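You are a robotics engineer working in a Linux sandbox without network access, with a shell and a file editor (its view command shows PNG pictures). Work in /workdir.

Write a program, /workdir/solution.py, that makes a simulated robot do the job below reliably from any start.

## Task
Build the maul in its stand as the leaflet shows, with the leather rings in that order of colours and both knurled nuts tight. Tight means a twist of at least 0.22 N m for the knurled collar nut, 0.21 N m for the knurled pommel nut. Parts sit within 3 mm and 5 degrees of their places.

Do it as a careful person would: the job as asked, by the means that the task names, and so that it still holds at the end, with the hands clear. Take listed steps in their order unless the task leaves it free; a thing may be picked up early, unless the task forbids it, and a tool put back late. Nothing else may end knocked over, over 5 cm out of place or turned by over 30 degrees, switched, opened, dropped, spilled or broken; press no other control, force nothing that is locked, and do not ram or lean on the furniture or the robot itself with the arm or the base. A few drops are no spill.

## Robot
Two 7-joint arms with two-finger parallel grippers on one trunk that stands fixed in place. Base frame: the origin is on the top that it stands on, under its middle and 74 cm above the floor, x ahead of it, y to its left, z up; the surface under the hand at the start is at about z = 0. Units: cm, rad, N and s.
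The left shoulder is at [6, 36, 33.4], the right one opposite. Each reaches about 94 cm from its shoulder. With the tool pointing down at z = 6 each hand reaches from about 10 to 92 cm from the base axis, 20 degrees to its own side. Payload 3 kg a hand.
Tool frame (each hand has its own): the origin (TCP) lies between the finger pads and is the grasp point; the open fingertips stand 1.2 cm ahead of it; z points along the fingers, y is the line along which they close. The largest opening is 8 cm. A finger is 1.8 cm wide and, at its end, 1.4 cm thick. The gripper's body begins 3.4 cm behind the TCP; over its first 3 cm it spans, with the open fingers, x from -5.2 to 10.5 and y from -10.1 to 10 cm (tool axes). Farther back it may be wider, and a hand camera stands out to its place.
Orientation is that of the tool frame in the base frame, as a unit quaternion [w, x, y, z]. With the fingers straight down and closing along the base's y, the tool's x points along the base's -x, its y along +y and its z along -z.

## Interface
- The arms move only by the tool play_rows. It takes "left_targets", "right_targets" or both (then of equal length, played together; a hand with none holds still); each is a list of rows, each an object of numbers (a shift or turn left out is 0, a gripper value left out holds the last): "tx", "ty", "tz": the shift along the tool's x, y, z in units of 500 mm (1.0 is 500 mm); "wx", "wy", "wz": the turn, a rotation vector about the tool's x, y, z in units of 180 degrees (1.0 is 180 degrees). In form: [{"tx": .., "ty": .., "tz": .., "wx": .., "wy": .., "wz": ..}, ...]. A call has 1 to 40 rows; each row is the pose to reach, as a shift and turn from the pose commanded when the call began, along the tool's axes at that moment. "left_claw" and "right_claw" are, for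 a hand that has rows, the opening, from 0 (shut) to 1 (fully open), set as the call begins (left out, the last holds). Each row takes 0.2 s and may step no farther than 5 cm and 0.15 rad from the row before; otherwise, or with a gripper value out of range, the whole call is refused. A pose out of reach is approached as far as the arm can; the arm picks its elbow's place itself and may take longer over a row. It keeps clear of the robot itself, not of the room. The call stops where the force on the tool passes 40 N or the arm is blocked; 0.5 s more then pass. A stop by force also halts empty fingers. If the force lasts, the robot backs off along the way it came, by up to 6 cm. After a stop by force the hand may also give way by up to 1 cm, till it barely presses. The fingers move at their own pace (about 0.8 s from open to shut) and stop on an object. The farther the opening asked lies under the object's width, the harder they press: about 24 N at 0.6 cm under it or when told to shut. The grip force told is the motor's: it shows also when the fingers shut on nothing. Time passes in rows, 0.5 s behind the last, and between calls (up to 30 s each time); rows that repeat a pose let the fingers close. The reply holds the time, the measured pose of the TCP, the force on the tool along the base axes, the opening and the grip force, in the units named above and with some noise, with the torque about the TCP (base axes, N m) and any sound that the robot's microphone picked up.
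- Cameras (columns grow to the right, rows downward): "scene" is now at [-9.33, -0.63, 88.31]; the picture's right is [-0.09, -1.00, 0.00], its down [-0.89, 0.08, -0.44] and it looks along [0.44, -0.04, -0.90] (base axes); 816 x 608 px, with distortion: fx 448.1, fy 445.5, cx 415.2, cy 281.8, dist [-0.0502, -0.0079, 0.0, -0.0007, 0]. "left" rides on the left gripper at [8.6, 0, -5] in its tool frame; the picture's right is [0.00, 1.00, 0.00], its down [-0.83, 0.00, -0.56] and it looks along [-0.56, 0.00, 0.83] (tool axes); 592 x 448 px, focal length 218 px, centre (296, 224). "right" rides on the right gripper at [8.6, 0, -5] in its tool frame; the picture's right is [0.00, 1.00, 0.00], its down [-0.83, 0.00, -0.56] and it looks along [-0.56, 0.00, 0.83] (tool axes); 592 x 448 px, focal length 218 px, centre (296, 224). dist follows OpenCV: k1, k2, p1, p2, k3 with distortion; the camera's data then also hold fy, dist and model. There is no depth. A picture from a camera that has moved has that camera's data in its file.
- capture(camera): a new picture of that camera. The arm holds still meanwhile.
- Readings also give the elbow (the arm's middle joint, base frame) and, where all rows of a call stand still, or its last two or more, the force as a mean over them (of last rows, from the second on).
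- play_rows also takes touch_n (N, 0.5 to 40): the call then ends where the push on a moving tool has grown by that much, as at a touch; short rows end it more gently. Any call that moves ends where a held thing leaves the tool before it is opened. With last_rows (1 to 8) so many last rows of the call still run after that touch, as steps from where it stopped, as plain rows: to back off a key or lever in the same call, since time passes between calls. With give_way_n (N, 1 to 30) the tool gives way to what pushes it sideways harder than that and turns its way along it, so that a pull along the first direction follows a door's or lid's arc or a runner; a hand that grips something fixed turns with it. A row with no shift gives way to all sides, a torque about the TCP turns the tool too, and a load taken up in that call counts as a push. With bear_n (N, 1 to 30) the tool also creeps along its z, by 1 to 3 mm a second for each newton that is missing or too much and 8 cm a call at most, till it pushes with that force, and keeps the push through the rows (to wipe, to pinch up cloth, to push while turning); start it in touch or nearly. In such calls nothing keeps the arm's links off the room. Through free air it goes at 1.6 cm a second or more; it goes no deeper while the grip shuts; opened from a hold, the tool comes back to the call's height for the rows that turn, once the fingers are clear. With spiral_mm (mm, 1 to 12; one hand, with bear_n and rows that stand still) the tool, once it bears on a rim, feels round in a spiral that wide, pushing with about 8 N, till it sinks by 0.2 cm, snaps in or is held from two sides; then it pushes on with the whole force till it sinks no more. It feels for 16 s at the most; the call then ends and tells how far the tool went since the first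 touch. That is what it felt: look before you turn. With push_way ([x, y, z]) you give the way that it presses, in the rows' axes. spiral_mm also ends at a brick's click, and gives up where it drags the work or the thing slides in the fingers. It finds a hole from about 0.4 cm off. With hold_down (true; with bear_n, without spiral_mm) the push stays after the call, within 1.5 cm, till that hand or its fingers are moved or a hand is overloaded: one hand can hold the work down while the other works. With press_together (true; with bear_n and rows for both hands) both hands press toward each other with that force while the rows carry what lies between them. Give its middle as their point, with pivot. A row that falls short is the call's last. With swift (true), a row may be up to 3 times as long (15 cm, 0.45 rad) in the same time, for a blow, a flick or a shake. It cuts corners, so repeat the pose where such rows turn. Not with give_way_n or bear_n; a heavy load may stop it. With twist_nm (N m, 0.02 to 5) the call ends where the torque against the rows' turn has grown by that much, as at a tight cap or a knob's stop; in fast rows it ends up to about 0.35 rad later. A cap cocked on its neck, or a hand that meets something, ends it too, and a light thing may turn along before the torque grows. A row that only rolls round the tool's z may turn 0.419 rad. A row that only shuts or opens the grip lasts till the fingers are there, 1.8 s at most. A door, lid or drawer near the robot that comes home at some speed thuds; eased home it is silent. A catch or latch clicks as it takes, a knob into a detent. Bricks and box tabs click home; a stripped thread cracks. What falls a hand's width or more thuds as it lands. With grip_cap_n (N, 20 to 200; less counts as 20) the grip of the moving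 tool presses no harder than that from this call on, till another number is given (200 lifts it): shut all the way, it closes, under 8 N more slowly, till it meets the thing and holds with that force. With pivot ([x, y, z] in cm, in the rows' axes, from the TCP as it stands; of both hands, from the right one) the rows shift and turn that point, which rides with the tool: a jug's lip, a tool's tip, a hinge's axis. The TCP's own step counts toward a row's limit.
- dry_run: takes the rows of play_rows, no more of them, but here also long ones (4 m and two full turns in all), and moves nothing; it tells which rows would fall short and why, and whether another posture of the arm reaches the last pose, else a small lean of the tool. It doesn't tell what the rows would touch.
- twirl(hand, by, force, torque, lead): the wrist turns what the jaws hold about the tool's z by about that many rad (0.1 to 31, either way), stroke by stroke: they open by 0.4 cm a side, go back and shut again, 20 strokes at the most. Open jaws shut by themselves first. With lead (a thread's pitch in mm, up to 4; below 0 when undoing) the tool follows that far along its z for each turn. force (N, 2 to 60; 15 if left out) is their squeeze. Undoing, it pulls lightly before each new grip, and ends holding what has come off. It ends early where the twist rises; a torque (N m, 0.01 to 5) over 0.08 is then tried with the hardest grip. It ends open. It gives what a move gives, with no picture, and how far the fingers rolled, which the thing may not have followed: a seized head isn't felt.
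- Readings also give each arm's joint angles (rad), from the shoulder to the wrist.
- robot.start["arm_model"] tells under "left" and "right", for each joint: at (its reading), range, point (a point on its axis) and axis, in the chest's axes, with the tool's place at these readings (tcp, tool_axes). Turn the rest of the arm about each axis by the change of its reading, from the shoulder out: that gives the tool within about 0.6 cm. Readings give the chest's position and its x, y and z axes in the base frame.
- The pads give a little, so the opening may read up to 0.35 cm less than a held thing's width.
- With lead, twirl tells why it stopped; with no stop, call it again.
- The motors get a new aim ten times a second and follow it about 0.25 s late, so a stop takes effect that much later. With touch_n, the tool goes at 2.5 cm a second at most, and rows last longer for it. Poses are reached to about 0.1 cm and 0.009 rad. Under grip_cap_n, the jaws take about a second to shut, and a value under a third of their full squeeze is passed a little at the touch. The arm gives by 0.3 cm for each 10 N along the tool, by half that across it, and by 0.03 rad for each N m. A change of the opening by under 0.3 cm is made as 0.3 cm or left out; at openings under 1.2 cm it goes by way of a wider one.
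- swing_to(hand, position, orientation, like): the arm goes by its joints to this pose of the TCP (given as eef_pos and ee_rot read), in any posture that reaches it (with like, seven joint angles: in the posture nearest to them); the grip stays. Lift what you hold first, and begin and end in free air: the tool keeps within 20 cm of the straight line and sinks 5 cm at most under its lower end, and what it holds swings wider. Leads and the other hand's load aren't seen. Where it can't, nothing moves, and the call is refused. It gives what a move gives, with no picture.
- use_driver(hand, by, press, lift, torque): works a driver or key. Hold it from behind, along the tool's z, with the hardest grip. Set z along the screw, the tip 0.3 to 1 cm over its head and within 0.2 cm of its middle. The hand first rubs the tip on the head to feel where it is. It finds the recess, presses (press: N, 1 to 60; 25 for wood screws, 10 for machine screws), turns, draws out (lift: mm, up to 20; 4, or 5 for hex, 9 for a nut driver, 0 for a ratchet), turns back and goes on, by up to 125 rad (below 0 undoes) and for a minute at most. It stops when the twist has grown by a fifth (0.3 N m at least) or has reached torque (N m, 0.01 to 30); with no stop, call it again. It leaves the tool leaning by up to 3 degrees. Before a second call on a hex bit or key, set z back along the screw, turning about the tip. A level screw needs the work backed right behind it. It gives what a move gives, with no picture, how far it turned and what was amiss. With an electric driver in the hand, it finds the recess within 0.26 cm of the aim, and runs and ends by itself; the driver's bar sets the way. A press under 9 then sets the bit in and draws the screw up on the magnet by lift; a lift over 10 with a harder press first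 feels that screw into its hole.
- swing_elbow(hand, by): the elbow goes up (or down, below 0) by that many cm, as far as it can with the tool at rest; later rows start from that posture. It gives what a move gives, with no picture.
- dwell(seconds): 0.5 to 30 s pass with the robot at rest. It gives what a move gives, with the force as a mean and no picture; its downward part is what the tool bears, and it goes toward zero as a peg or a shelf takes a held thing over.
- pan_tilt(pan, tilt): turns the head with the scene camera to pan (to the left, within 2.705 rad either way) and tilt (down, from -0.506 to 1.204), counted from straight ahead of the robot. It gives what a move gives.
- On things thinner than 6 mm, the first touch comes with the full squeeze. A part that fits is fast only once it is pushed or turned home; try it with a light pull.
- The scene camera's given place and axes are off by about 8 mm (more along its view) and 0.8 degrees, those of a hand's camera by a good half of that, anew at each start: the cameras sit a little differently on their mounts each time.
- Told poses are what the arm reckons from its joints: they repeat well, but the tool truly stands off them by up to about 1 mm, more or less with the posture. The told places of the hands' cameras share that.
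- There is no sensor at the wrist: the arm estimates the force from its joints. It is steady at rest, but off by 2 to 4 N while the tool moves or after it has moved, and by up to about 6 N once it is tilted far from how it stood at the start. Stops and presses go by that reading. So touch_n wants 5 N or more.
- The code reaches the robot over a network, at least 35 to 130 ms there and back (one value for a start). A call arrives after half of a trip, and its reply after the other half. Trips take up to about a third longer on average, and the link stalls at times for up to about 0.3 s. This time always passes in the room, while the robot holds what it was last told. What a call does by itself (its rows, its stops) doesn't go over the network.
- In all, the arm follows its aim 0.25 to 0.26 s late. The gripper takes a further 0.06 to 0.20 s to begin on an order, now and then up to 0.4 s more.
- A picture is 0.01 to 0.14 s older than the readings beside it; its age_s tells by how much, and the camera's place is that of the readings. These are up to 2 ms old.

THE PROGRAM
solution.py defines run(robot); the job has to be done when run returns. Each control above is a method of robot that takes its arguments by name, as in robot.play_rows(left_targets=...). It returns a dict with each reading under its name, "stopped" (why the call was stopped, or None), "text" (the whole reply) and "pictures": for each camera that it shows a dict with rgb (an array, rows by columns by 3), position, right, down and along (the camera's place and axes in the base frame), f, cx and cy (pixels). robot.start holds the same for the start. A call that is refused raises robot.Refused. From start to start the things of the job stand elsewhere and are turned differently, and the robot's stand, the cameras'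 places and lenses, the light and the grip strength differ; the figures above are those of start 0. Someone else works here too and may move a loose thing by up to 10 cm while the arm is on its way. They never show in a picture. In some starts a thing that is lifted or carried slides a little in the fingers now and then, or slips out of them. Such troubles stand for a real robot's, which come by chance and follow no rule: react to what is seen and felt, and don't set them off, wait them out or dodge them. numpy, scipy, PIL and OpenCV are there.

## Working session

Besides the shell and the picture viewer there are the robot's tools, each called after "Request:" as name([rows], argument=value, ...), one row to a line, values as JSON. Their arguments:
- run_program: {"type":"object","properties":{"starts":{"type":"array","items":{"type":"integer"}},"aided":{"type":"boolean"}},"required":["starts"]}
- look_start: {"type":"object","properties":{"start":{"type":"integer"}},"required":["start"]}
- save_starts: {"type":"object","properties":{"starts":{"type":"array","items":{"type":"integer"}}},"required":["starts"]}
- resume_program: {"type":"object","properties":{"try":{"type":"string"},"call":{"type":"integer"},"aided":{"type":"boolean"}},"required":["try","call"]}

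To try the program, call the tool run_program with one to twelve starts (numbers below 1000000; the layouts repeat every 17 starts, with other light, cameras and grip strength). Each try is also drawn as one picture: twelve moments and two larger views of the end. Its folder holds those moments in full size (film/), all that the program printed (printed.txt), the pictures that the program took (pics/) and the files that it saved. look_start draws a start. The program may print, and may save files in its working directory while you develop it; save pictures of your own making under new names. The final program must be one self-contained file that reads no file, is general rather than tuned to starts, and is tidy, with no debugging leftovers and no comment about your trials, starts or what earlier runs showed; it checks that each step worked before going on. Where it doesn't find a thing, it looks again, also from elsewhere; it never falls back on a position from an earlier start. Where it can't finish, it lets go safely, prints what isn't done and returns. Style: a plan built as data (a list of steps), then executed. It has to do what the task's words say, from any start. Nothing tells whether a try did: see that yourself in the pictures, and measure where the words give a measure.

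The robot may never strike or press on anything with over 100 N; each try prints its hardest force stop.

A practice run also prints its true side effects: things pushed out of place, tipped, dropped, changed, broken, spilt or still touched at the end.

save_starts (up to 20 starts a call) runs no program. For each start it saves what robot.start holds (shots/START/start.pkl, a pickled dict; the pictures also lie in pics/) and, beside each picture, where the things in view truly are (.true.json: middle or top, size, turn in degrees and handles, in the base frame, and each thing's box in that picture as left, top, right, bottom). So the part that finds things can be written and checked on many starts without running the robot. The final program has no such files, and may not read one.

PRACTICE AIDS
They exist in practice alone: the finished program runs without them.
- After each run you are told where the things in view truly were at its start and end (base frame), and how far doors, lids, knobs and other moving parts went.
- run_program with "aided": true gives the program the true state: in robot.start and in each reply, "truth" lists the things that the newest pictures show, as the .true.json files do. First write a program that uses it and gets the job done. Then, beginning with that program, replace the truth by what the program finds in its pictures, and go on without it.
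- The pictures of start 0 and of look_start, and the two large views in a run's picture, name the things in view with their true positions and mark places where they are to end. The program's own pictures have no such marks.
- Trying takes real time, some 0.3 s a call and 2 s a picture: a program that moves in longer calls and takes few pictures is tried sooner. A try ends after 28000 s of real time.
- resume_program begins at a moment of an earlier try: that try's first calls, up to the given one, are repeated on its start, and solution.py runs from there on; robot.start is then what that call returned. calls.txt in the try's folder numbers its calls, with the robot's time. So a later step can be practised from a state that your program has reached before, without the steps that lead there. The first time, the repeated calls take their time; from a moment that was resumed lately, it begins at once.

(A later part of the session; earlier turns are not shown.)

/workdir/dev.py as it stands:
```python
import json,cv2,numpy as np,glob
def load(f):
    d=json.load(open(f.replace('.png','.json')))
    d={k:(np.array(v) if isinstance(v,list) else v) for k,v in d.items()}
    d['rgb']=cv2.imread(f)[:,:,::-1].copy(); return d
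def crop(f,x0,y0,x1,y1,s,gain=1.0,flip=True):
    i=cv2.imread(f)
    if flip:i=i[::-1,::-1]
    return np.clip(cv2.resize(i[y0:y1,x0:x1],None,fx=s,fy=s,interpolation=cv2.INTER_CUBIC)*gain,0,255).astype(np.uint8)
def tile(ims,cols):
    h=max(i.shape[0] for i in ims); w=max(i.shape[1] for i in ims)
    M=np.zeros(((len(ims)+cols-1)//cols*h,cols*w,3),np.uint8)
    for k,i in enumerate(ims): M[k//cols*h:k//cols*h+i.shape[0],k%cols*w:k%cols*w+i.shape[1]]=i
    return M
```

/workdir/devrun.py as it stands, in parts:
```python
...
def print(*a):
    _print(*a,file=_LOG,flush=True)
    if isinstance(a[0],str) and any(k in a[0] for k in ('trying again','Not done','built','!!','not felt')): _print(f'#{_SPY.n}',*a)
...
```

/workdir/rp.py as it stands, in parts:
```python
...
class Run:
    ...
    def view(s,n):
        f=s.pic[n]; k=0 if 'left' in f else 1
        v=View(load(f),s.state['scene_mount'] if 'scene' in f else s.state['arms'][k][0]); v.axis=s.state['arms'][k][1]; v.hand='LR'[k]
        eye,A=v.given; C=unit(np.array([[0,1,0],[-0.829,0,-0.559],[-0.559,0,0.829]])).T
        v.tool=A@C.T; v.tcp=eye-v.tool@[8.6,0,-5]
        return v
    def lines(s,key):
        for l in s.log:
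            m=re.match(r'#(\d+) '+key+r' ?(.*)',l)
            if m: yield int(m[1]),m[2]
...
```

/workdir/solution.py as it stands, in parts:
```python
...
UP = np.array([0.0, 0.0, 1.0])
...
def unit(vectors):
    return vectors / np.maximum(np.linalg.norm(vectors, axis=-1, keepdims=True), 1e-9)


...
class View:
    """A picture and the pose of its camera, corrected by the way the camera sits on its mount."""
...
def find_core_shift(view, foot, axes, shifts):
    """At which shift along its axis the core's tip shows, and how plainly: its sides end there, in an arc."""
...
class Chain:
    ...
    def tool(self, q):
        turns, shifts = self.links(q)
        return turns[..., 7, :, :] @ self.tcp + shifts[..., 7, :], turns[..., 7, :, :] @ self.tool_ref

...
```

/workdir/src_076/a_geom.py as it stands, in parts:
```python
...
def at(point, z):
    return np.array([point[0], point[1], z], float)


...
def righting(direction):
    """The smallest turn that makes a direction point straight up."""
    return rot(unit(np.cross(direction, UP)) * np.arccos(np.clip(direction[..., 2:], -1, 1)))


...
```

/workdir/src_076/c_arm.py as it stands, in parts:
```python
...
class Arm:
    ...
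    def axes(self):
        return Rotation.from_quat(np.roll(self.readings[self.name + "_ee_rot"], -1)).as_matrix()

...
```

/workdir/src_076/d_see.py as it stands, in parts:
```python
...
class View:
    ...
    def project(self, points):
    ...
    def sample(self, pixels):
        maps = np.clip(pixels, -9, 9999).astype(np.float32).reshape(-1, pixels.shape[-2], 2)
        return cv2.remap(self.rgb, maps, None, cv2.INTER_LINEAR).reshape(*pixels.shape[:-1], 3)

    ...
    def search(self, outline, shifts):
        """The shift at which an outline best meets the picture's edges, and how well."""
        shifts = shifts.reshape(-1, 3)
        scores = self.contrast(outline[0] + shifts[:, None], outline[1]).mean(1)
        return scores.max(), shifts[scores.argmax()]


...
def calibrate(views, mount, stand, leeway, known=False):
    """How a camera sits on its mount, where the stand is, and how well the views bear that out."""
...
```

View /tmp/m723.png

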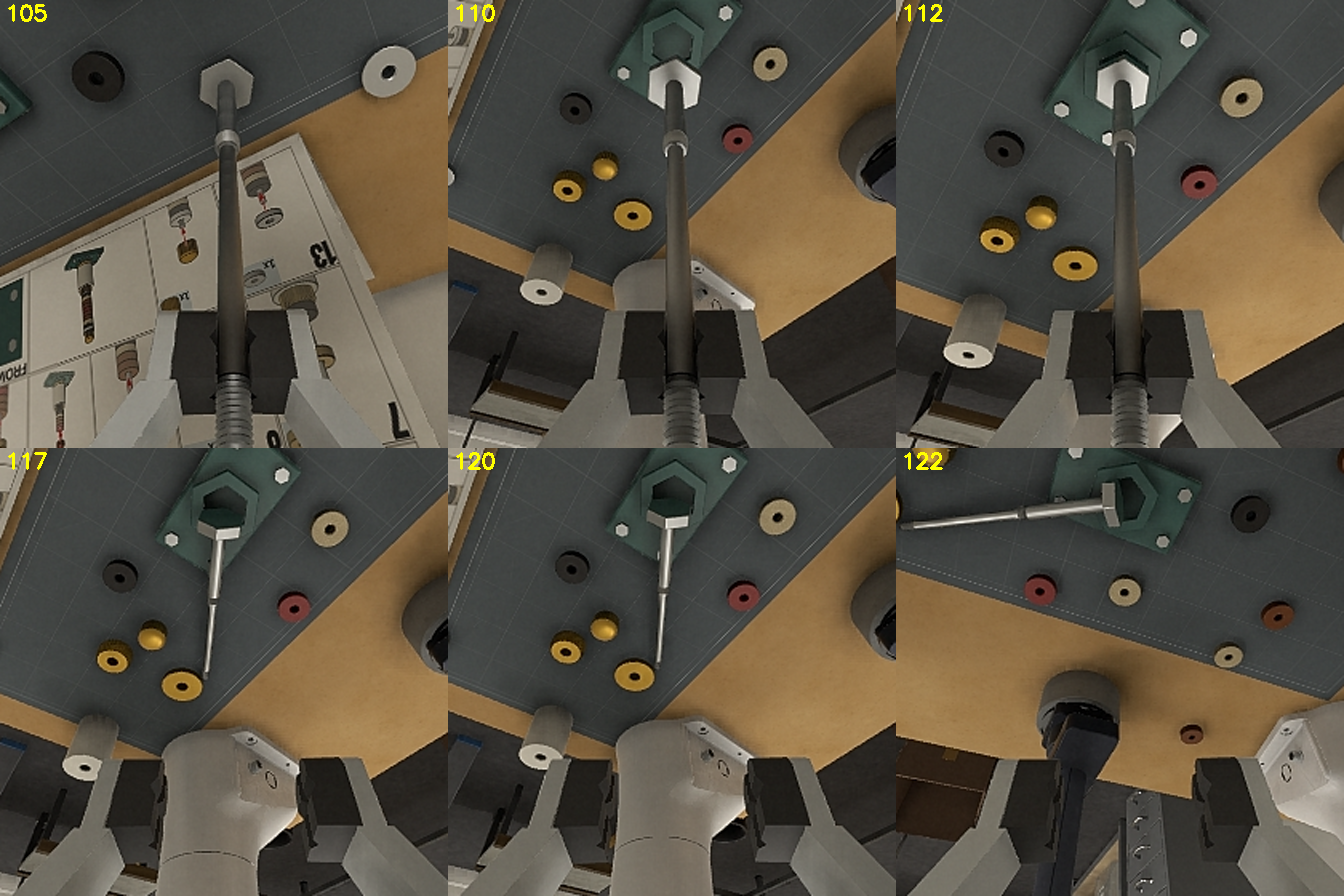

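```bash
cd /workdir && cp solution.py solution_076.py && cat > probe.py <<'E'
def run(robot):
    print("START", robot.start["text"][:1500])
    r = robot.capture(camera="right")
    print("CAP", r["text"][:900])
    for t in r.get("truth", []):
        if "core" in str(t.get("name", "")): print("TRUTH", t)
    r = robot.capture(camera="scene")
    for t in r.get("truth", []):
        if "core" in str(t.get("name", "")): print("TRUTH", t)
    r = robot.dwell(seconds=1.0)
    print("DWELL", r["text"][:900])
E
cp probe.py solution.py
```

```text
(no output)
```

Request:
resume_program(try="077_start723", call=91, aided=true)

```text
start 723: the program ran to its end; ended at 168 s after 3 calls; force stops 0; side effects: maul core is still touched; picture: runs/078_start723/film.png
truly, at the start (base frame, cm): maul core middle [34.9, 22.8, 10.2], turned 114.0 degrees; wide brass washer middle [17.6, 24.8, 0.4], turned -93.0 degrees; nylon head middle [22.4, 38.4, 3.0], turned -94.0 degrees; black leather ring middle [30.2, 15.8, 0.5], turned 97.0 degrees; cream leather ring middle [13.5, -13.6, 0.5], turned 42.0 degrees; brown leather ring middle [20.3, -15.7, 0.5], turned -29.0 degrees; brown leather ring middle [26.3, -23.4, 0.5], turned 67.0 degrees; red leather ring middle [14.2, 8.8, 0.5], turned 50.0 degrees; brown leather ring middle [-1.1, -16.6, 0.5], turned 7.0 degrees; brown leather ring middle [36.0, -12.6, 0.5], turned 82.0 degrees; cream leather ring middle [17.2, 0.8, 0.5], turned 111.0 degrees; black leather ring middle [28.6, -6.8, 0.5], turned -80.0 degrees; butt plate middle [39.5, 32.4, 0.4], turned 141.0 degrees; knurled collar nut middle [26.3, 25.2, 0.8], turned -86.0 degrees; knurled pommel nut middle [24.3, 20.0, 1.1], turned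 78.0 degrees; maul leaflet middle [50.4, 4.5, 13.3], turned -90.0 degrees
truly, at the end (base frame, cm): maul core middle [26.1, 4.2, 12.3], turned -90.0 degrees; wide brass washer middle [17.6, 24.8, 0.4], turned -93.0 degrees; nylon head middle [22.4, 38.4, 3.0], turned -94.0 degrees; black leather ring middle [30.2, 15.8, 0.5], turned 97.0 degrees; cream leather ring middle [13.5, -13.6, 0.5], turned 42.0 degrees; brown leather ring middle [20.3, -15.7, 0.5], turned -29.0 degrees; brown leather ring middle [26.3, -23.4, 0.5], turned 67.0 degrees; red leather ring middle [14.2, 8.8, 0.5], turned 50.0 degrees; brown leather ring middle [-1.1, -16.6, 0.5], turned 7.0 degrees; brown leather ring middle [36.0, -12.6, 0.5], turned 82.0 degrees; cream leather ring middle [17.2, 0.8, 0.5], turned 111.0 degrees; black leather ring middle [28.6, -6.8, 0.5], turned -80.0 degrees; butt plate middle [39.5, 32.4, 0.4], turned 141.0 degrees; knurled collar nut middle [26.3, 25.2, 0.8], turned -86.0 degrees; knurled pommel nut middle [24.3, 20.0, 1.1], turned 78.0 degrees; maul leaflet middle [50.4, 4.5, 13.3], turned -90.0 degrees
START clock: 166.3
left_eef_pos: [-18.17, 88.74, 41.96]
left_ee_rot: [0.0, 0.841, -0.541, -0.001]
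left_force: [0.9, 0.1, -0.1]
left_moment: [-0.1, 0.04, -0.09]
left_width: 8.0
left_grip_force: 0.1
left_joint angles: [-1.712, 0.056, -0.295, 1.777, 0.017, 1.311, -0.016]
left_elbow: [2.3, 45.2, 64.49]
right_eef_pos: [26.09, 4.21, 20.82]
right_ee_rot: [0.002, 0.889, -0.457, 0.003]
right_force: [0.6, -0.3, -2.1]
right_moment: [0.09, -0.15, -0.04]
right_width: 0.74
right_grip_force: 25.1
right_joint angles: [1.04, -0.096, 0.068, 2.538, 0.002, 0.703, -1.084]
right_elbow: [8.11, -31.2, 65.6]
right joints allow a turn about the tool's z of: [3.142, -2.443]
chest position: [-0.0, -0.01, 33.39]
chest axes: [[1.0, 0.0, 0.0], [0.0, 1.0, 0.0], [0.0, 0.0, 1.0]]
head pan, tilt: [0.126, 1.1]
stopped in row 8 (right hand): the force on the tool changed by as much as was asked; the commanded pose now lies on the row's line, as far along as the tool got
CAP taken
TRUTH {'name': 'maul core', 'centre': [26.1, 4.2, 12.2], 'size': [3.4, 3.9, 20.4], 'yaw': -90.0, 'tilt': 1, 'foot_top_z': [2.0, 22.5]}
TRUTH {'name': 'maul core', 'centre': [26.1, 4.2, 12.2], 'size': [3.4, 3.9, 20.4], 'yaw': -90.0, 'tilt': 1, 'foot_top_z': [2.0, 22.5]}
DWELL clock: 168.1
left_eef_pos: [-18.17, 88.74, 41.96]
left_ee_rot: [0.0, 0.841, -0.541, -0.001]
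left_force: [0.9, 0.0, -0.1]
left_mean force: [0.92, 0.08, -0.11]
left_moment: [-0.09, 0.01, -0.08]
left_width: 8.0
left_grip_force: 0.1
left_joint angles: [-1.712, 0.056, -0.295, 1.777, 0.017, 1.311, -0.016]
left_elbow: [2.3, 45.2, 64.49]
right_eef_pos: [26.09, 4.22, 20.83]
right_ee_rot: [0.002, 0.889, -0.457, 0.003]
right_force: [0.4, -0.2, -2.1]
right_mean force: [0.46, -0.18, -2.15]
right_moment: [0.1, -0.17, -0.05]
right_width: 0.74
right_grip_force: 24.8
right_joint angles: [1.04, -0.096, 0.068, 2.538, 0.002, 0.703, -1.084]
right_elbow: [8.11, -31.2, 65.6]
chest position: [-0.0, -0.01, 33.39]
chest axes: [[1.0, 0.0, 0.0], [0.0, 1.0, 0.0], [0.0, 0.0, 1.0]]
head pan, tilt: [0.126, 1.1]
```

```bash
cd /workdir && cp solution_076.py solution.py && sed -n 1,40p vis.py && cat > t72.py <<'E'
from vis import *
d='runs/077_start723/pics/'
C=unit(np.array([[0,1,0],[-0.829,0,-0.559],[-0.559,0,0.829]])).T
tiles=[]
for n in ('105','110','112'):
    v=View(load(d+n+'_right.png'))
    eye,A=v.given; tool=A@C.T; tcp=eye-tool@[8.6,0,-5]
    foot=tcp-18.8*UP
    sh=np.arange(-1.2,0.3,0.04)
    print(n,tcp.round(2),[ (round(s,2),round(find_core_shift(v,foot,np.eye(3),np.array([s]))[1],2)) for s in sh[::2]])
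    im=cv2.imread(d+n+'_right.png')[300:448,246:346]
    tiles.append(cv2.resize(im,None,fx=4,fy=4,interpolation=cv2.INTER_CUBIC))
cv2.imwrite('/tmp/m723b.png',np.hstack(tiles))
E
python3 t72.py
```

```text
for f in ('0_head','a_geom','d_see'): exec(open(f'/workdir/src/{f}.py').read())
from dev import *
np.set_printoptions(precision=2,suppress=True,linewidth=200)
PARTS=[CORE,WASHER,HEAD,COLLAR,BLACK,CREAM,BROWN,RED,BUTT,POMMEL]
ALL=[s.part for s in PLAN if s.adds_part]
def kind(name):
    for p in PARTS:
        if p.name in name and 'leaflet' not in name: return p
def draw(view,outs,box=None,s=3,gain=1.3,flip=False):
    i=np.clip(cv2.resize(view.rgb[:,:,::-1],None,fx=s,fy=s,interpolation=cv2.INTER_CUBIC)*gain,0,255).astype(np.uint8).copy()
    for o in outs:
        for u in view.project(o[0]):
            if abs(u).max()<5000: cv2.circle(i,tuple(((u+.5)*s-.5).round().astype(int)),1,(0,0,255),-1)
    if box is not None: x0,y0,x1,y1=[max(int(b),0) for b in box]; i=i[y0*s:y1*s,x0*s:x1*s]
    return i[::-1,::-1] if flip else i
def so(view,g):
    A=rot(g.yaw*UP); return placed(part_outline(g.part,(view.eye-g.foot)@A),g.foot,A)
105 [34.81 22.81 18.91] [(np.float64(-1.2), np.float64(0.4)), (np.float64(-1.12), np.float64(0.47)), (np.float64(-1.04), np.float64(0.42)), (np.float64(-0.96), np.float64(0.65)), (np.float64(-0.88), np.float64(0.83)), (np.float64(-0.8), np.float64(0.7)), (np.float64(-0.72), np.float64(0.82)), (np.float64(-0.64), np.float64(0.83)), (np.float64(-0.56), np.float64(0.66)), (np.float64(-0.48), np.float64(0.74)), (np.float64(-0.4), np.float64(0.75)), (np.float64(-0.32), np.float64(0.82)), (np.float64(-0.24), np.float64(0.87)), (np.float64(-0.16), np.float64(0.95)), (np.float64(-0.08), np.float64(0.69)), (np.float64(0.0), np.float64(0.84)), (np.float64(0.08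), np.float64(0.89)), (np.float64(0.16), np.float64(0.55)), (np.float64(0.24), np.float64(0.59))]
110 [25.86  4.43 29.9 ] [(np.float64(-1.2), np.float64(0.45)), (np.float64(-1.12), np.float64(0.44)), (np.float64(-1.04), np.float64(0.43)), (np.float64(-0.96), np.float64(0.59)), (np.float64(-0.88), np.float64(0.83)), (np.float64(-0.8), np.float64(0.48)), (np.float64(-0.72), np.float64(0.76)), (np.float64(-0.64), np.float64(0.58)), (np.float64(-0.56), np.float64(0.58)), (np.float64(-0.48), np.float64(0.57)), (np.float64(-0.4), np.float64(0.81)), (np.float64(-0.32), np.float64(0.67)), (np.float64(-0.24), np.float64(0.61)), (np.float64(-0.16), np.float64(0.86)), (np.float64(-0.08), np.float64(0.96)), (np.float64(0.0), np.float64(0.79)), (np.float64(0.08), np.float64(0.88)), (np.float64(0.16), np.float64(0.88)), (np.float64(0.24), np.float64(0.71))]
112 [25.97  4.45 22.29] [(np.float64(-1.2), np.float64(0.37)), (np.float64(-1.12), np.float64(0.42)), (np.float64(-1.04), np.float64(0.47)), (np.float64(-0.96), np.float64(0.67)), (np.float64(-0.88), np.float64(0.83)), (np.float64(-0.8), np.float64(0.47)), (np.float64(-0.72), np.float64(0.69)), (np.float64(-0.64), np.float64(0.58)), (np.float64(-0.56), np.float64(0.59)), (np.float64(-0.48), np.float64(0.52)), (np.float64(-0.4), np.float64(0.74)), (np.float64(-0.32), np.float64(0.66)), (np.float64(-0.24), np.float64(0.63)), (np.float64(-0.16), np.float64(0.9)), (np.float64(-0.08), np.float64(0.98)), (np.float64(0.0), np.float64(0.85)), (np.float64(0.08), np.float64(0.93)), (np.float64(0.16), np.float64(0.87)), (np.float64(0.24), np.float64(0.64))]
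```

View /tmp/m723b.png

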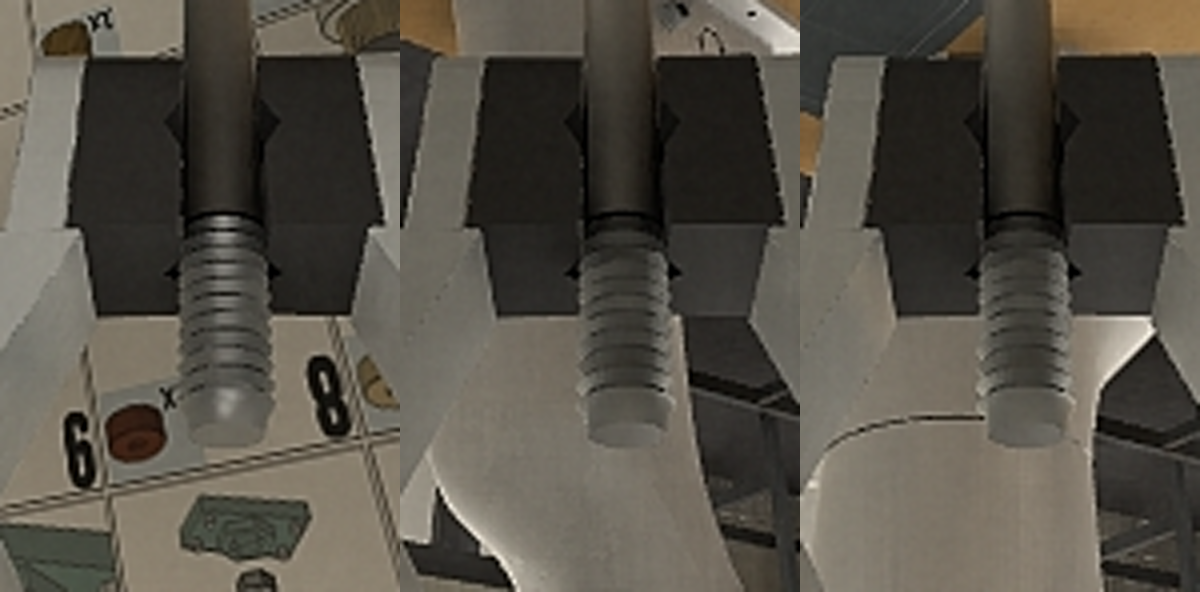

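```bash
cd /workdir && cat > t73.py <<'E'
"""collect hand pictures in which the core is held (by the look of the closed pads)"""
from vis import *
import os,pickle,re
C=unit(np.array([[0,1,0],[-0.829,0,-0.559],[-0.559,0,0.829]])).T
out=[]
for d in sorted(glob.glob('runs/0[4-7]*_start*')):
    if not os.path.isdir(d+'/pics'): continue
    pics=sorted((f for f in glob.glob(d+'/pics/*.png') if 'scene' not in f),key=lambda f:int(os.path.basename(f).split('_')[0]))[:60]
    for f in pics:
        j=json.load(open(f[:-4]+'.json'))
        if abs(j['along'][2]+0.829)>0.03 or j['position'][2]<23: continue
        im=cv2.imread(f).astype(float).mean(2)
        pads=max(im[325:345,270:280].mean(),im[325:345,316:326].mean())
        fing=min(im[340:352,250:264].max(1).mean(),im[340:352,330:348].max(1).mean())
        if pads<0.55*fing and im[325:345,270:280].std()<6 and im[325:345,316:326].std()<6: out.append(f)
pickle.dump(out,open('/tmp/held.pkl','wb')); print(len(out), len({f.split('/')[1] for f in out}))
rng=np.random.default_rng(0); pick=rng.choice(len(out),48,replace=False)
t=[cv2.imread(out[i])[305:425,256:346] for i in pick]
cv2.imwrite('/tmp/held.png',cv2.resize(np.vstack([np.hstack(t[k*12:k*12+12]) for k in range(4)]),None,fx=1.2,fy=1.2))
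E
python3 t73.py; ls runs | cut -c1-3 | uniq -c | tail -40 | awk '$1>2' | tr '\n' ' '
```

```text
96 30
      4 041      12 043      12 046      12 049      12 057      12 061      12 075      12 076      12 077 
```

View /tmp/held.png

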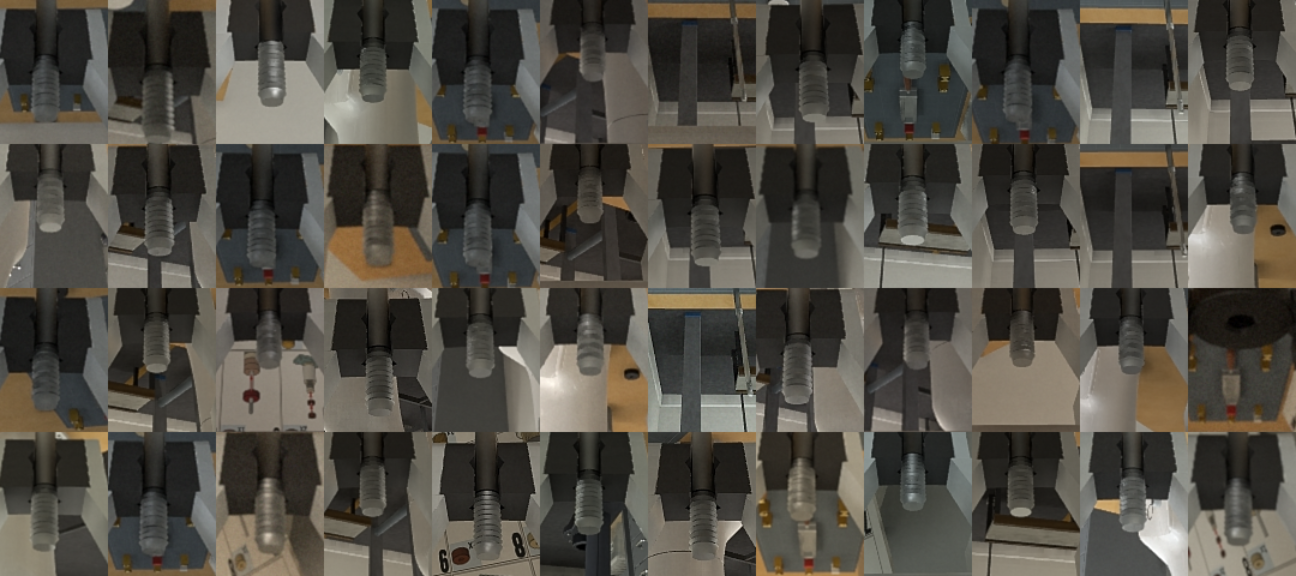

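```bash
cd /workdir && grep -n "core" runs/075_start424/log.txt | cut -c1-210 | head -20; grep -n "sits" runs/075_start424/log.txt | head -4; for r in 043 046 049 057 075; do echo $r $(ls runs/${r}_start*/log.txt | wc -l) $(ls runs/${r}_start*/state_*.pkl | wc -l) $(cat runs/${r}_start*/log.txt | grep -c "held.* core"); done; cat devrun.py | head -70
```

```text
29:#113 sharpen core [25.04 52.81  0.  ] 13.4 0.73 fall 0.0 
31:#116 sharpen core [25.02 52.79  0.  ] 13.9 0.73 fall 0.0 
32:#121 find_held core foot [25.02 52.81 -0.  ] intool [ 4.59  0.08 18.28] lean [-14.8  -0.2] yaw 14.0 
34:the core has slipped out of the fingers; trying again
37:#130 find_parts [('core', [25.1, 54.9], 0.76, 0.35, 0.0)]
38:#134 find_parts [('core', [25.1, 54.9], 0.77, 0.17, 0.0)]
39:#134 sharpen core [25.1 54.9  0. ] 13.9 0.77 fall 0.0 
40:#137 find_parts [('core', [25.1, 54.9], 0.8, 0.35, 0.0)]
41:#137 sharpen core [25.07 54.9   0.  ] 15.7 0.8 fall 0.0 
42:#142 find_held core foot [25.03 54.92  0.  ] intool [-4.49 -0.06 18.25] lean [14.6  0.2] yaw 15.7 
43:#144 find_held core foot [26.79 55.86  7.73] intool [-4.54 -0.06 18.28] lean [14.7  0.2] yaw 15.7 
44:#148 find_held core foot [19.11 72.34 11.96] intool [-4.44 -0.05 18.35] lean [14.4  0.2] yaw 60.9 
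47:#157 sharpen core [19.12 72.33  0.  ] -1.3 0.85 fall 0.0 
49:#160 sharpen core [19.14 72.34  0.  ] -0.4 0.79 fall 0.0 
50:#165 find_held core foot [19.1  72.29  0.  ] intool [ 0.04 -0.   18.81] lean [-0.1  0.1] yaw -0.5 
51:#169 find_held core foot [36.02 44.26 10.99] intool [-0.16  0.02 18.81] lean [0.5 0.1] yaw 150.1 
53:#171 find_held core foot [35.96 44.38  2.87] intool [-0.18  0.03 18.85] lean [0.6 0.1] yaw 149.8 
56:#176 sits_at core 1.2 True 
55:sits 0.040000000000000036 1.546212212562561
56:#176 sits_at core 1.2 True 
67:sits 0.88617444 0.97996455
68:#206 sits_at brass washer 2.2 True 
043 12 144 39
046 12 220 46
049 12 202 48
057 12 206 45
075 12 219 50


# ---- dev hooks
import time as _t
np.set_printoptions(precision=2,suppress=True,linewidth=200)
_LOG=open('log.txt','w'); _print=print
def print(*a):
    _print(*a,file=_LOG,flush=True)
    if isinstance(a[0],str) and any(k in a[0] for k in ('trying again','Not done','built','!!','not felt')): _print(f'#{_SPY.n}',*a)
class Spy:
    def __init__(s,robot): s.r=robot; s.start=robot.start; s.Refused=robot.Refused; s.n=0; s.truth=[]; s.odd=None
    def __getattr__(s,k):
        def f(**a):
            try: t=getattr(s.r,k)(**a)
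            except s.r.Refused as e:
                print(f'#{s.n} REFUSED',k,{x:np.round(y,2).tolist() for x,y in a.items() if x in ('position','like','orientation')},str(e)[:200]); raise
            s.n+=1
            if k=='capture':
                s.truth=t.get('truth',[])
                odd=[(x['name'],x['centre'],x['tilt']) for x in s.truth if x.get('tilt',0)>15 and 'leaflet' not in x['name']]
                if odd and odd!=getattr(s,'odd',None): print(f'#{s.n} ODD',odd); s.odd=odd
            h=a.get('hand') or ('left' if 'left_targets' in a else 'right' if 'right_targets' in a else None)
            extra=[l[:170] for l in t['text'].split('\n') if not l.startswith(('stops so far','left_','right_','clock','chest','head pan','left joints','right joints','taken')) and 'every row is in reach' not in l]
            if h and 'clock' in t and k!='dry_run' and extra:
                print(f"#{s.n} {t['clock']} {k[:5]} {h[0]}",t[h+'_eef_pos'],'F',t[h+'_force'],'w',t[h+'_width'],*extra)
            elif extra and k!='capture': print(f'#{s.n}',k,*extra)
            return t
        return f
def _true(part,near):
    T=[t for t in _SPY.truth if part.name in t['name'] and 'leaflet' not in t['name']]
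    if not T: return ''
    t=min(T,key=lambda t:np.linalg.norm(np.array(t['centre'])-near)); return f"TRUE {t['centre']} yaw {t['yaw']} tilt {t['tilt']} z {t['foot_top_z']}"
def _wrap(name,show):
    f=globals()[name]
    def g(*a,**k):
        r=f(*a,**k); print(f'#{_SPY.n}',name,*show(r,*a)); return r
    globals()[name]=g
_wrap('calibrate',lambda r,v,*a:(len(v),r[0][:3],(r[0][3:]*1000).round(1),r[1],round(r[2],2)))
_cf=Bench.confirm
def _confirm(b,v,t,h,**k):
    t=_cf(b,v,t,h,**k); print(f'#{_SPY.n} sharpen',t.part.name,t.foot,round(float(np.degrees(t.yaw)),1),round(float(t.score),2),'fall',round(t.fall,2),_true(t.part,t.foot)); return t
Bench.confirm=_confirm
_wrap('find_parts',lambda r,v,p,u,*a:([(t.part.name[:5],t.foot[:2].round(1).tolist(),round(float(t.score),2),round(float(t.yaw),2),round(t.fall,1)) for t in r if t.part in u],))
_wrap('find_held',lambda r,v,p,f,A,tcp,tool,st:(p.name,'foot',r[0],'intool',(r[0]-tcp)@tool,'lean',np.degrees(r[1][:,2]@tool)[:2].round(1),'yaw',round(np.degrees(bearing(r[1][:,0])),1),_true(p,r[0])))
_wrap('sits_at',lambda r,v,p,f,lf:(p.name,f[2],r,_true(p,f)))
_wrap('find_axis',lambda r,v,o,ax:(r-ax,))
_wrap('find_gap',lambda r,v,p,f:(p.name,r if r is None else round(r,2),_true(p,f)))
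import pickle,base64
_KEYS=('scene_mount','stand','leaflet','loose','mistaken','wanted')
_PN={p.name:p for p in [st.part for st in PLAN if st.part]}
def _dump(job,done):
    b=job.bench
    d=dict(done=done,scene_mount=b.scene_mount,stand=b.stand,leaflet=(b.leaflet.edge,b.leaflet.yaw),loose=[(t.part.name,t.foot,t.score,t.yaw,t.fall) for t in b.loose],
      wanted=[p.name for p in b.wanted],posts={k:v for k,v in b.room.posts.items() if isinstance(k,str)},solids=b.room.solids,arms=[(a.mount,a.axis,a.parking) for a in b.arms],builders=[a.name for a in b.builders],top=b.stack_top,
      model={k:b.arms[0].readings[k] for k in ('arm_model','chest position','chest axes')},readings={k:v for k,v in b.arms[0].readings.items() if k.startswith(('left_','right_'))})
    pickle.dump(d,open(f'state_{_SPY.n}.pkl','wb')); print(f'#{_SPY.n} STATE done',done)
_RESUME=None; _UPSET=[]
_FAST=lambda s:False
_co=Job.carry_out; _done=[0]
def _carry_out(job,step):
    if _RESUME and not job.bench.builders: job.bench.prepare()
    ok=_co(job,step); _done[0]+=1
    if ok: _dump(job,_done[0])
    return ok
Job.carry_out=_carry_out
_run=run
def run(robot):
    global _SPY
    _SPY=Spy(robot); t=_t.process_time()
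    if _RESUME:
```

```bash
cd /workdir && cat > t74.py <<'E'
"""data set: held-core views (lifted) and seated-core views, with calibrated mounts"""
from rp import *
held,seated=[],[]
for d in sorted(glob.glob('runs/0[4-7]*_start*')):
    name=os.path.basename(d)
    if name[:3] not in('043','046','049','057','075') or not glob.glob(d+'/state_*.pkl'): continue
    r=Run(name)
    for n,l in r.lines('find_held core'):
        if n not in r.pic: continue
        foot=np.array(re.search(r'foot \[(.*?)\]',l)[1].split(),float); it=np.array(re.search(r'intool \[(.*?)\]',l)[1].split(),float)
        v=r.view(n); up=-unit(v.tool@it)
        held.append((name,n,v.picture,r.state['arms']['LR'.index(v.hand)][0],v.tcp-18.8*up,righting(up).T,float(np.linalg.norm(it)-18.8),foot[2]))
    for n,l in r.lines('sits_at core'):
        if n not in r.pic: continue
        v=r.view(n); seated.append((name,n,v.picture,r.state['arms']['LR'.index(v.hand)][0],at(v.axis,1.2),np.eye(3),l))
# start 723: calibrate the right camera from its own views
d='runs/077_start723/pics/'
views=[View(load(d+n+'_right.png')) for n in ('032','034','036','039','041')]
mount,axis,q=calibrate(views,np.zeros(6),np.array([26,4.5,0.]),2.5)
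views+=[View(load(d+n+'_right.png'),mount) for n in ('055','062')]
mount,axis,q=calibrate(views,mount,axis,0.6); print(mount,axis,q)
C=unit(np.array([[0,1,0],[-0.829,0,-0.559],[-0.559,0,0.829]])).T
for n in ('105','110','112'):
    v=View(load(d+n+'_right.png'),mount); eye,A=v.given; tool=A@C.T; tcp=eye-tool@[8.6,0,-5]
    held.append(('723',int(n),v.picture,mount,tcp+18.8*tool[:,2],righting(-tool[:,2]).T,0.0,1))
    print(n,find_core_shift(v,*held[-1][4:6],np.arange(-1.2,0.01,0.04)))
for n in ('117','120','122'):
    seated.append(('723',int(n),load(d+n+'_right.png'),mount,at(axis,1.2),np.eye(3),'1.2 False'))
for x in held+seated: x[2]['rgb']=np.asarray(x[2]['rgb'],np.uint8)
pickle.dump((held,seated),open('/tmp/core_set.pkl','wb')); print(len(held),len(seated))
print('logged slides',[(h[0],h[1],round(h[6],2)) for h in held if abs(h[6])>0.2])
print([ (s[0],s[6]) for s in seated if 'True' not in s[6]])
E
python3 t74.py
```

```text
[-0.17 -0.52  0.9   0.    0.    0.01] [25.91  4.49  0.  ] 0.9555555555555556
105 (np.float64(-0.119999999999999), np.float64(1.1700615177154543))
110 (np.float64(-0.5199999999999994), np.float64(1.1393509826660158))
112 (np.float64(-0.5199999999999994), np.float64(0.9764669857025148))
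231 64
logged slides [('043_start51', 94, 0.39), ('043_start51', 96, 0.49), ('043_start53', 83, -0.26), ('043_start61', 82, 0.42), ('043_start62', 133, 0.63), ('043_start62', 135, 0.66), ('043_start65', 114, 0.4), ('043_start65', 116, 0.39), ('046_start84', 133, 0.4), ('049_start116', 98, 0.28), ('049_start118', 127, 0.28), ('057_start206', 94, 0.28), ('057_start209', 133, 0.6), ('057_start218', 94, 0.3), ('057_start220', 125, 0.54), ('075_start307', 85, 0.43), ('075_start307', 87, 0.39), ('075_start307', 91, 0.39), ('075_start307', 93, 0.39), ('075_start307', 97, 0.39), ('075_start422', 90, 0.25)]
[('049_start118', '1.2 False '), ('049_start118', '1.2 False '), ('723', '1.2 False'), ('723', '1.2 False'), ('723', '1.2 False')]
```

```bash
cd /workdir && cat > t75.py <<'E'
from vis import *
import pickle
held,seated=pickle.load(open('/tmp/core_set.pkl','rb'))
def strip(v,foot,axes,zs):
    toward=unit(at((v.eye-foot)@axes,0)); side=np.cross(UP,toward)
    ys=np.linspace(-0.7,0.7,15)
    pts=zs[:,None,None]*UP+ys[:,None]*side+np.sqrt(np.maximum(0.16-ys**2,0))[:,None]*toward
    return v.sample(v.project(pts@axes.T+foot))
zs=np.arange(21.2,17.6,-0.02)
cols=[]
lifted=[h for h in held if h[7]>0.5]
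print(len(lifted))
rows=[]
for h in lifted:
    v=View(h[2],h[3]); s,sc=find_core_shift(v,h[4],h[5],np.arange(-1.2,0.01,0.04))
    im=strip(v,h[4],h[5],zs); im=np.clip(im/np.percentile(im[:,5:10],95)*200,0,255).astype(np.uint8)[:,:,::-1].copy()
    k=int((21.2-(19.15+s))/0.02); im[k,:3]=(0,0,255); im[k,-3:]=(0,0,255); cols.append(im); rows.append((h[0],h[1],round(s,2),round(sc,2)))
while len(cols)%40: cols.append(cols[0]*0)
cv2.imwrite('/tmp/strips.png',cv2.resize(np.vstack([np.hstack(cols[k:k+40]) for k in range(0,len(cols),40)]),None,fx=2.1,fy=1.3,interpolation=cv2.INTER_NEAREST))
E
python3 t75.py
```

```text
151
```

View /tmp/strips.png

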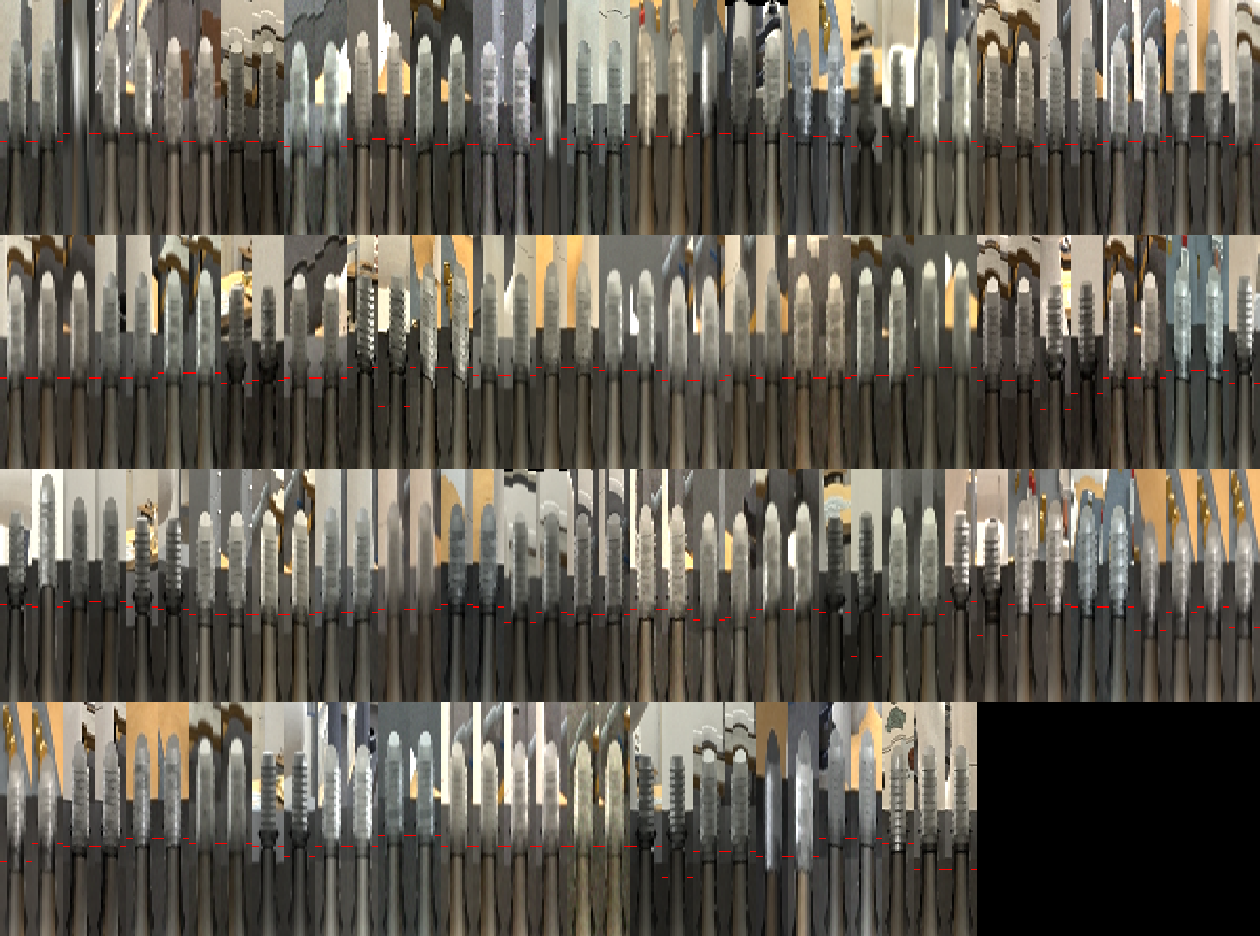

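```bash
cd /workdir && cat > t76.py <<'E'
import re,glob,os,numpy as np
H=[]
for d in sorted(glob.glob('runs/0[4-7]*_start*')):
    if not os.path.exists(d+'/log.txt') or os.path.basename(d)[:3] not in('046','049','057','075'): continue
    on=False; hs=[]
    for l in open(d+'/log.txt'):
        m=re.search(r'find_held core foot \[(.*?)\]',l)
        if m: z=float(m[1].split()[2]); on=2.2<z<4
        elif 'sits_at core' in l: on=False
        elif on and 'force on the tool changed' in l:
            hs.append(round(eval(re.search(r'(\[.*?\])',l)[1])[2]-18.8,2)); on=False
    H.append((os.path.basename(d),hs))
print([h for h in H if len(h[1])!=1])
one=[h[1][0] for h in H if len(h[1])==1]; print(len(one),sorted(one))
E
python3 t76.py; cat > t77.py <<'E'
from vis import *
import pickle
held,seated=pickle.load(open('/tmp/core_set.pkl','rb'))
r=[(round(b,2),round(a,2),s[0][4:]) for s in seated for a,b in [find_core_shift(View(s[2],s[3]),s[4],s[5],np.arange(-0.2,1.0,0.04))]]
r=[(float(a),float(b),c) for a,b,c in r]
print(sorted(r)[:12]); print(sorted(r,key=lambda x:-x[1])[:6])
E
python3 t77.py
```

```text
[('046_start80', []), ('049_start117', []), ('057_start209', []), ('057_start216', []), ('057_start217', []), ('075_start307', [2.19, 2.1, 1.53])]
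42 [1.14, 1.16, 1.16, 1.17, 1.17, 1.18, 1.18, 1.18, 1.18, 1.19, 1.19, 1.19, 1.2, 1.2, 1.2, 1.2, 1.21, 1.21, 1.21, 1.22, 1.22, 1.22, 1.22, 1.23, 1.23, 1.23, 1.23, 1.24, 1.24, 1.24, 1.24, 1.24, 1.25, 1.25, 1.25, 1.25, 1.26, 1.26, 1.27, 1.27, 1.27, 1.28]
[(0.22, 0.08, 'start118'), (0.25, -0.2, ''), (0.38, 0.92, 'start118'), (0.48, 0.0, ''), (0.72, 0.08, ''), (1.11, 0.04, 'start112'), (1.16, 0.0, 'start213'), (1.21, -0.12, 'start61'), (1.23, 0.04, 'start411'), (1.23, 0.04, 'start70'), (1.26, -0.04, 'start216'), (1.28, 0.0, 'start63')]
[(0.38, 0.92, 'start118'), (1.36, 0.12, 'start210'), (1.33, 0.08, 'start102'), (1.48, 0.08, 'start109'), (0.22, 0.08, 'start118'), (1.44, 0.08, 'start212')]
```

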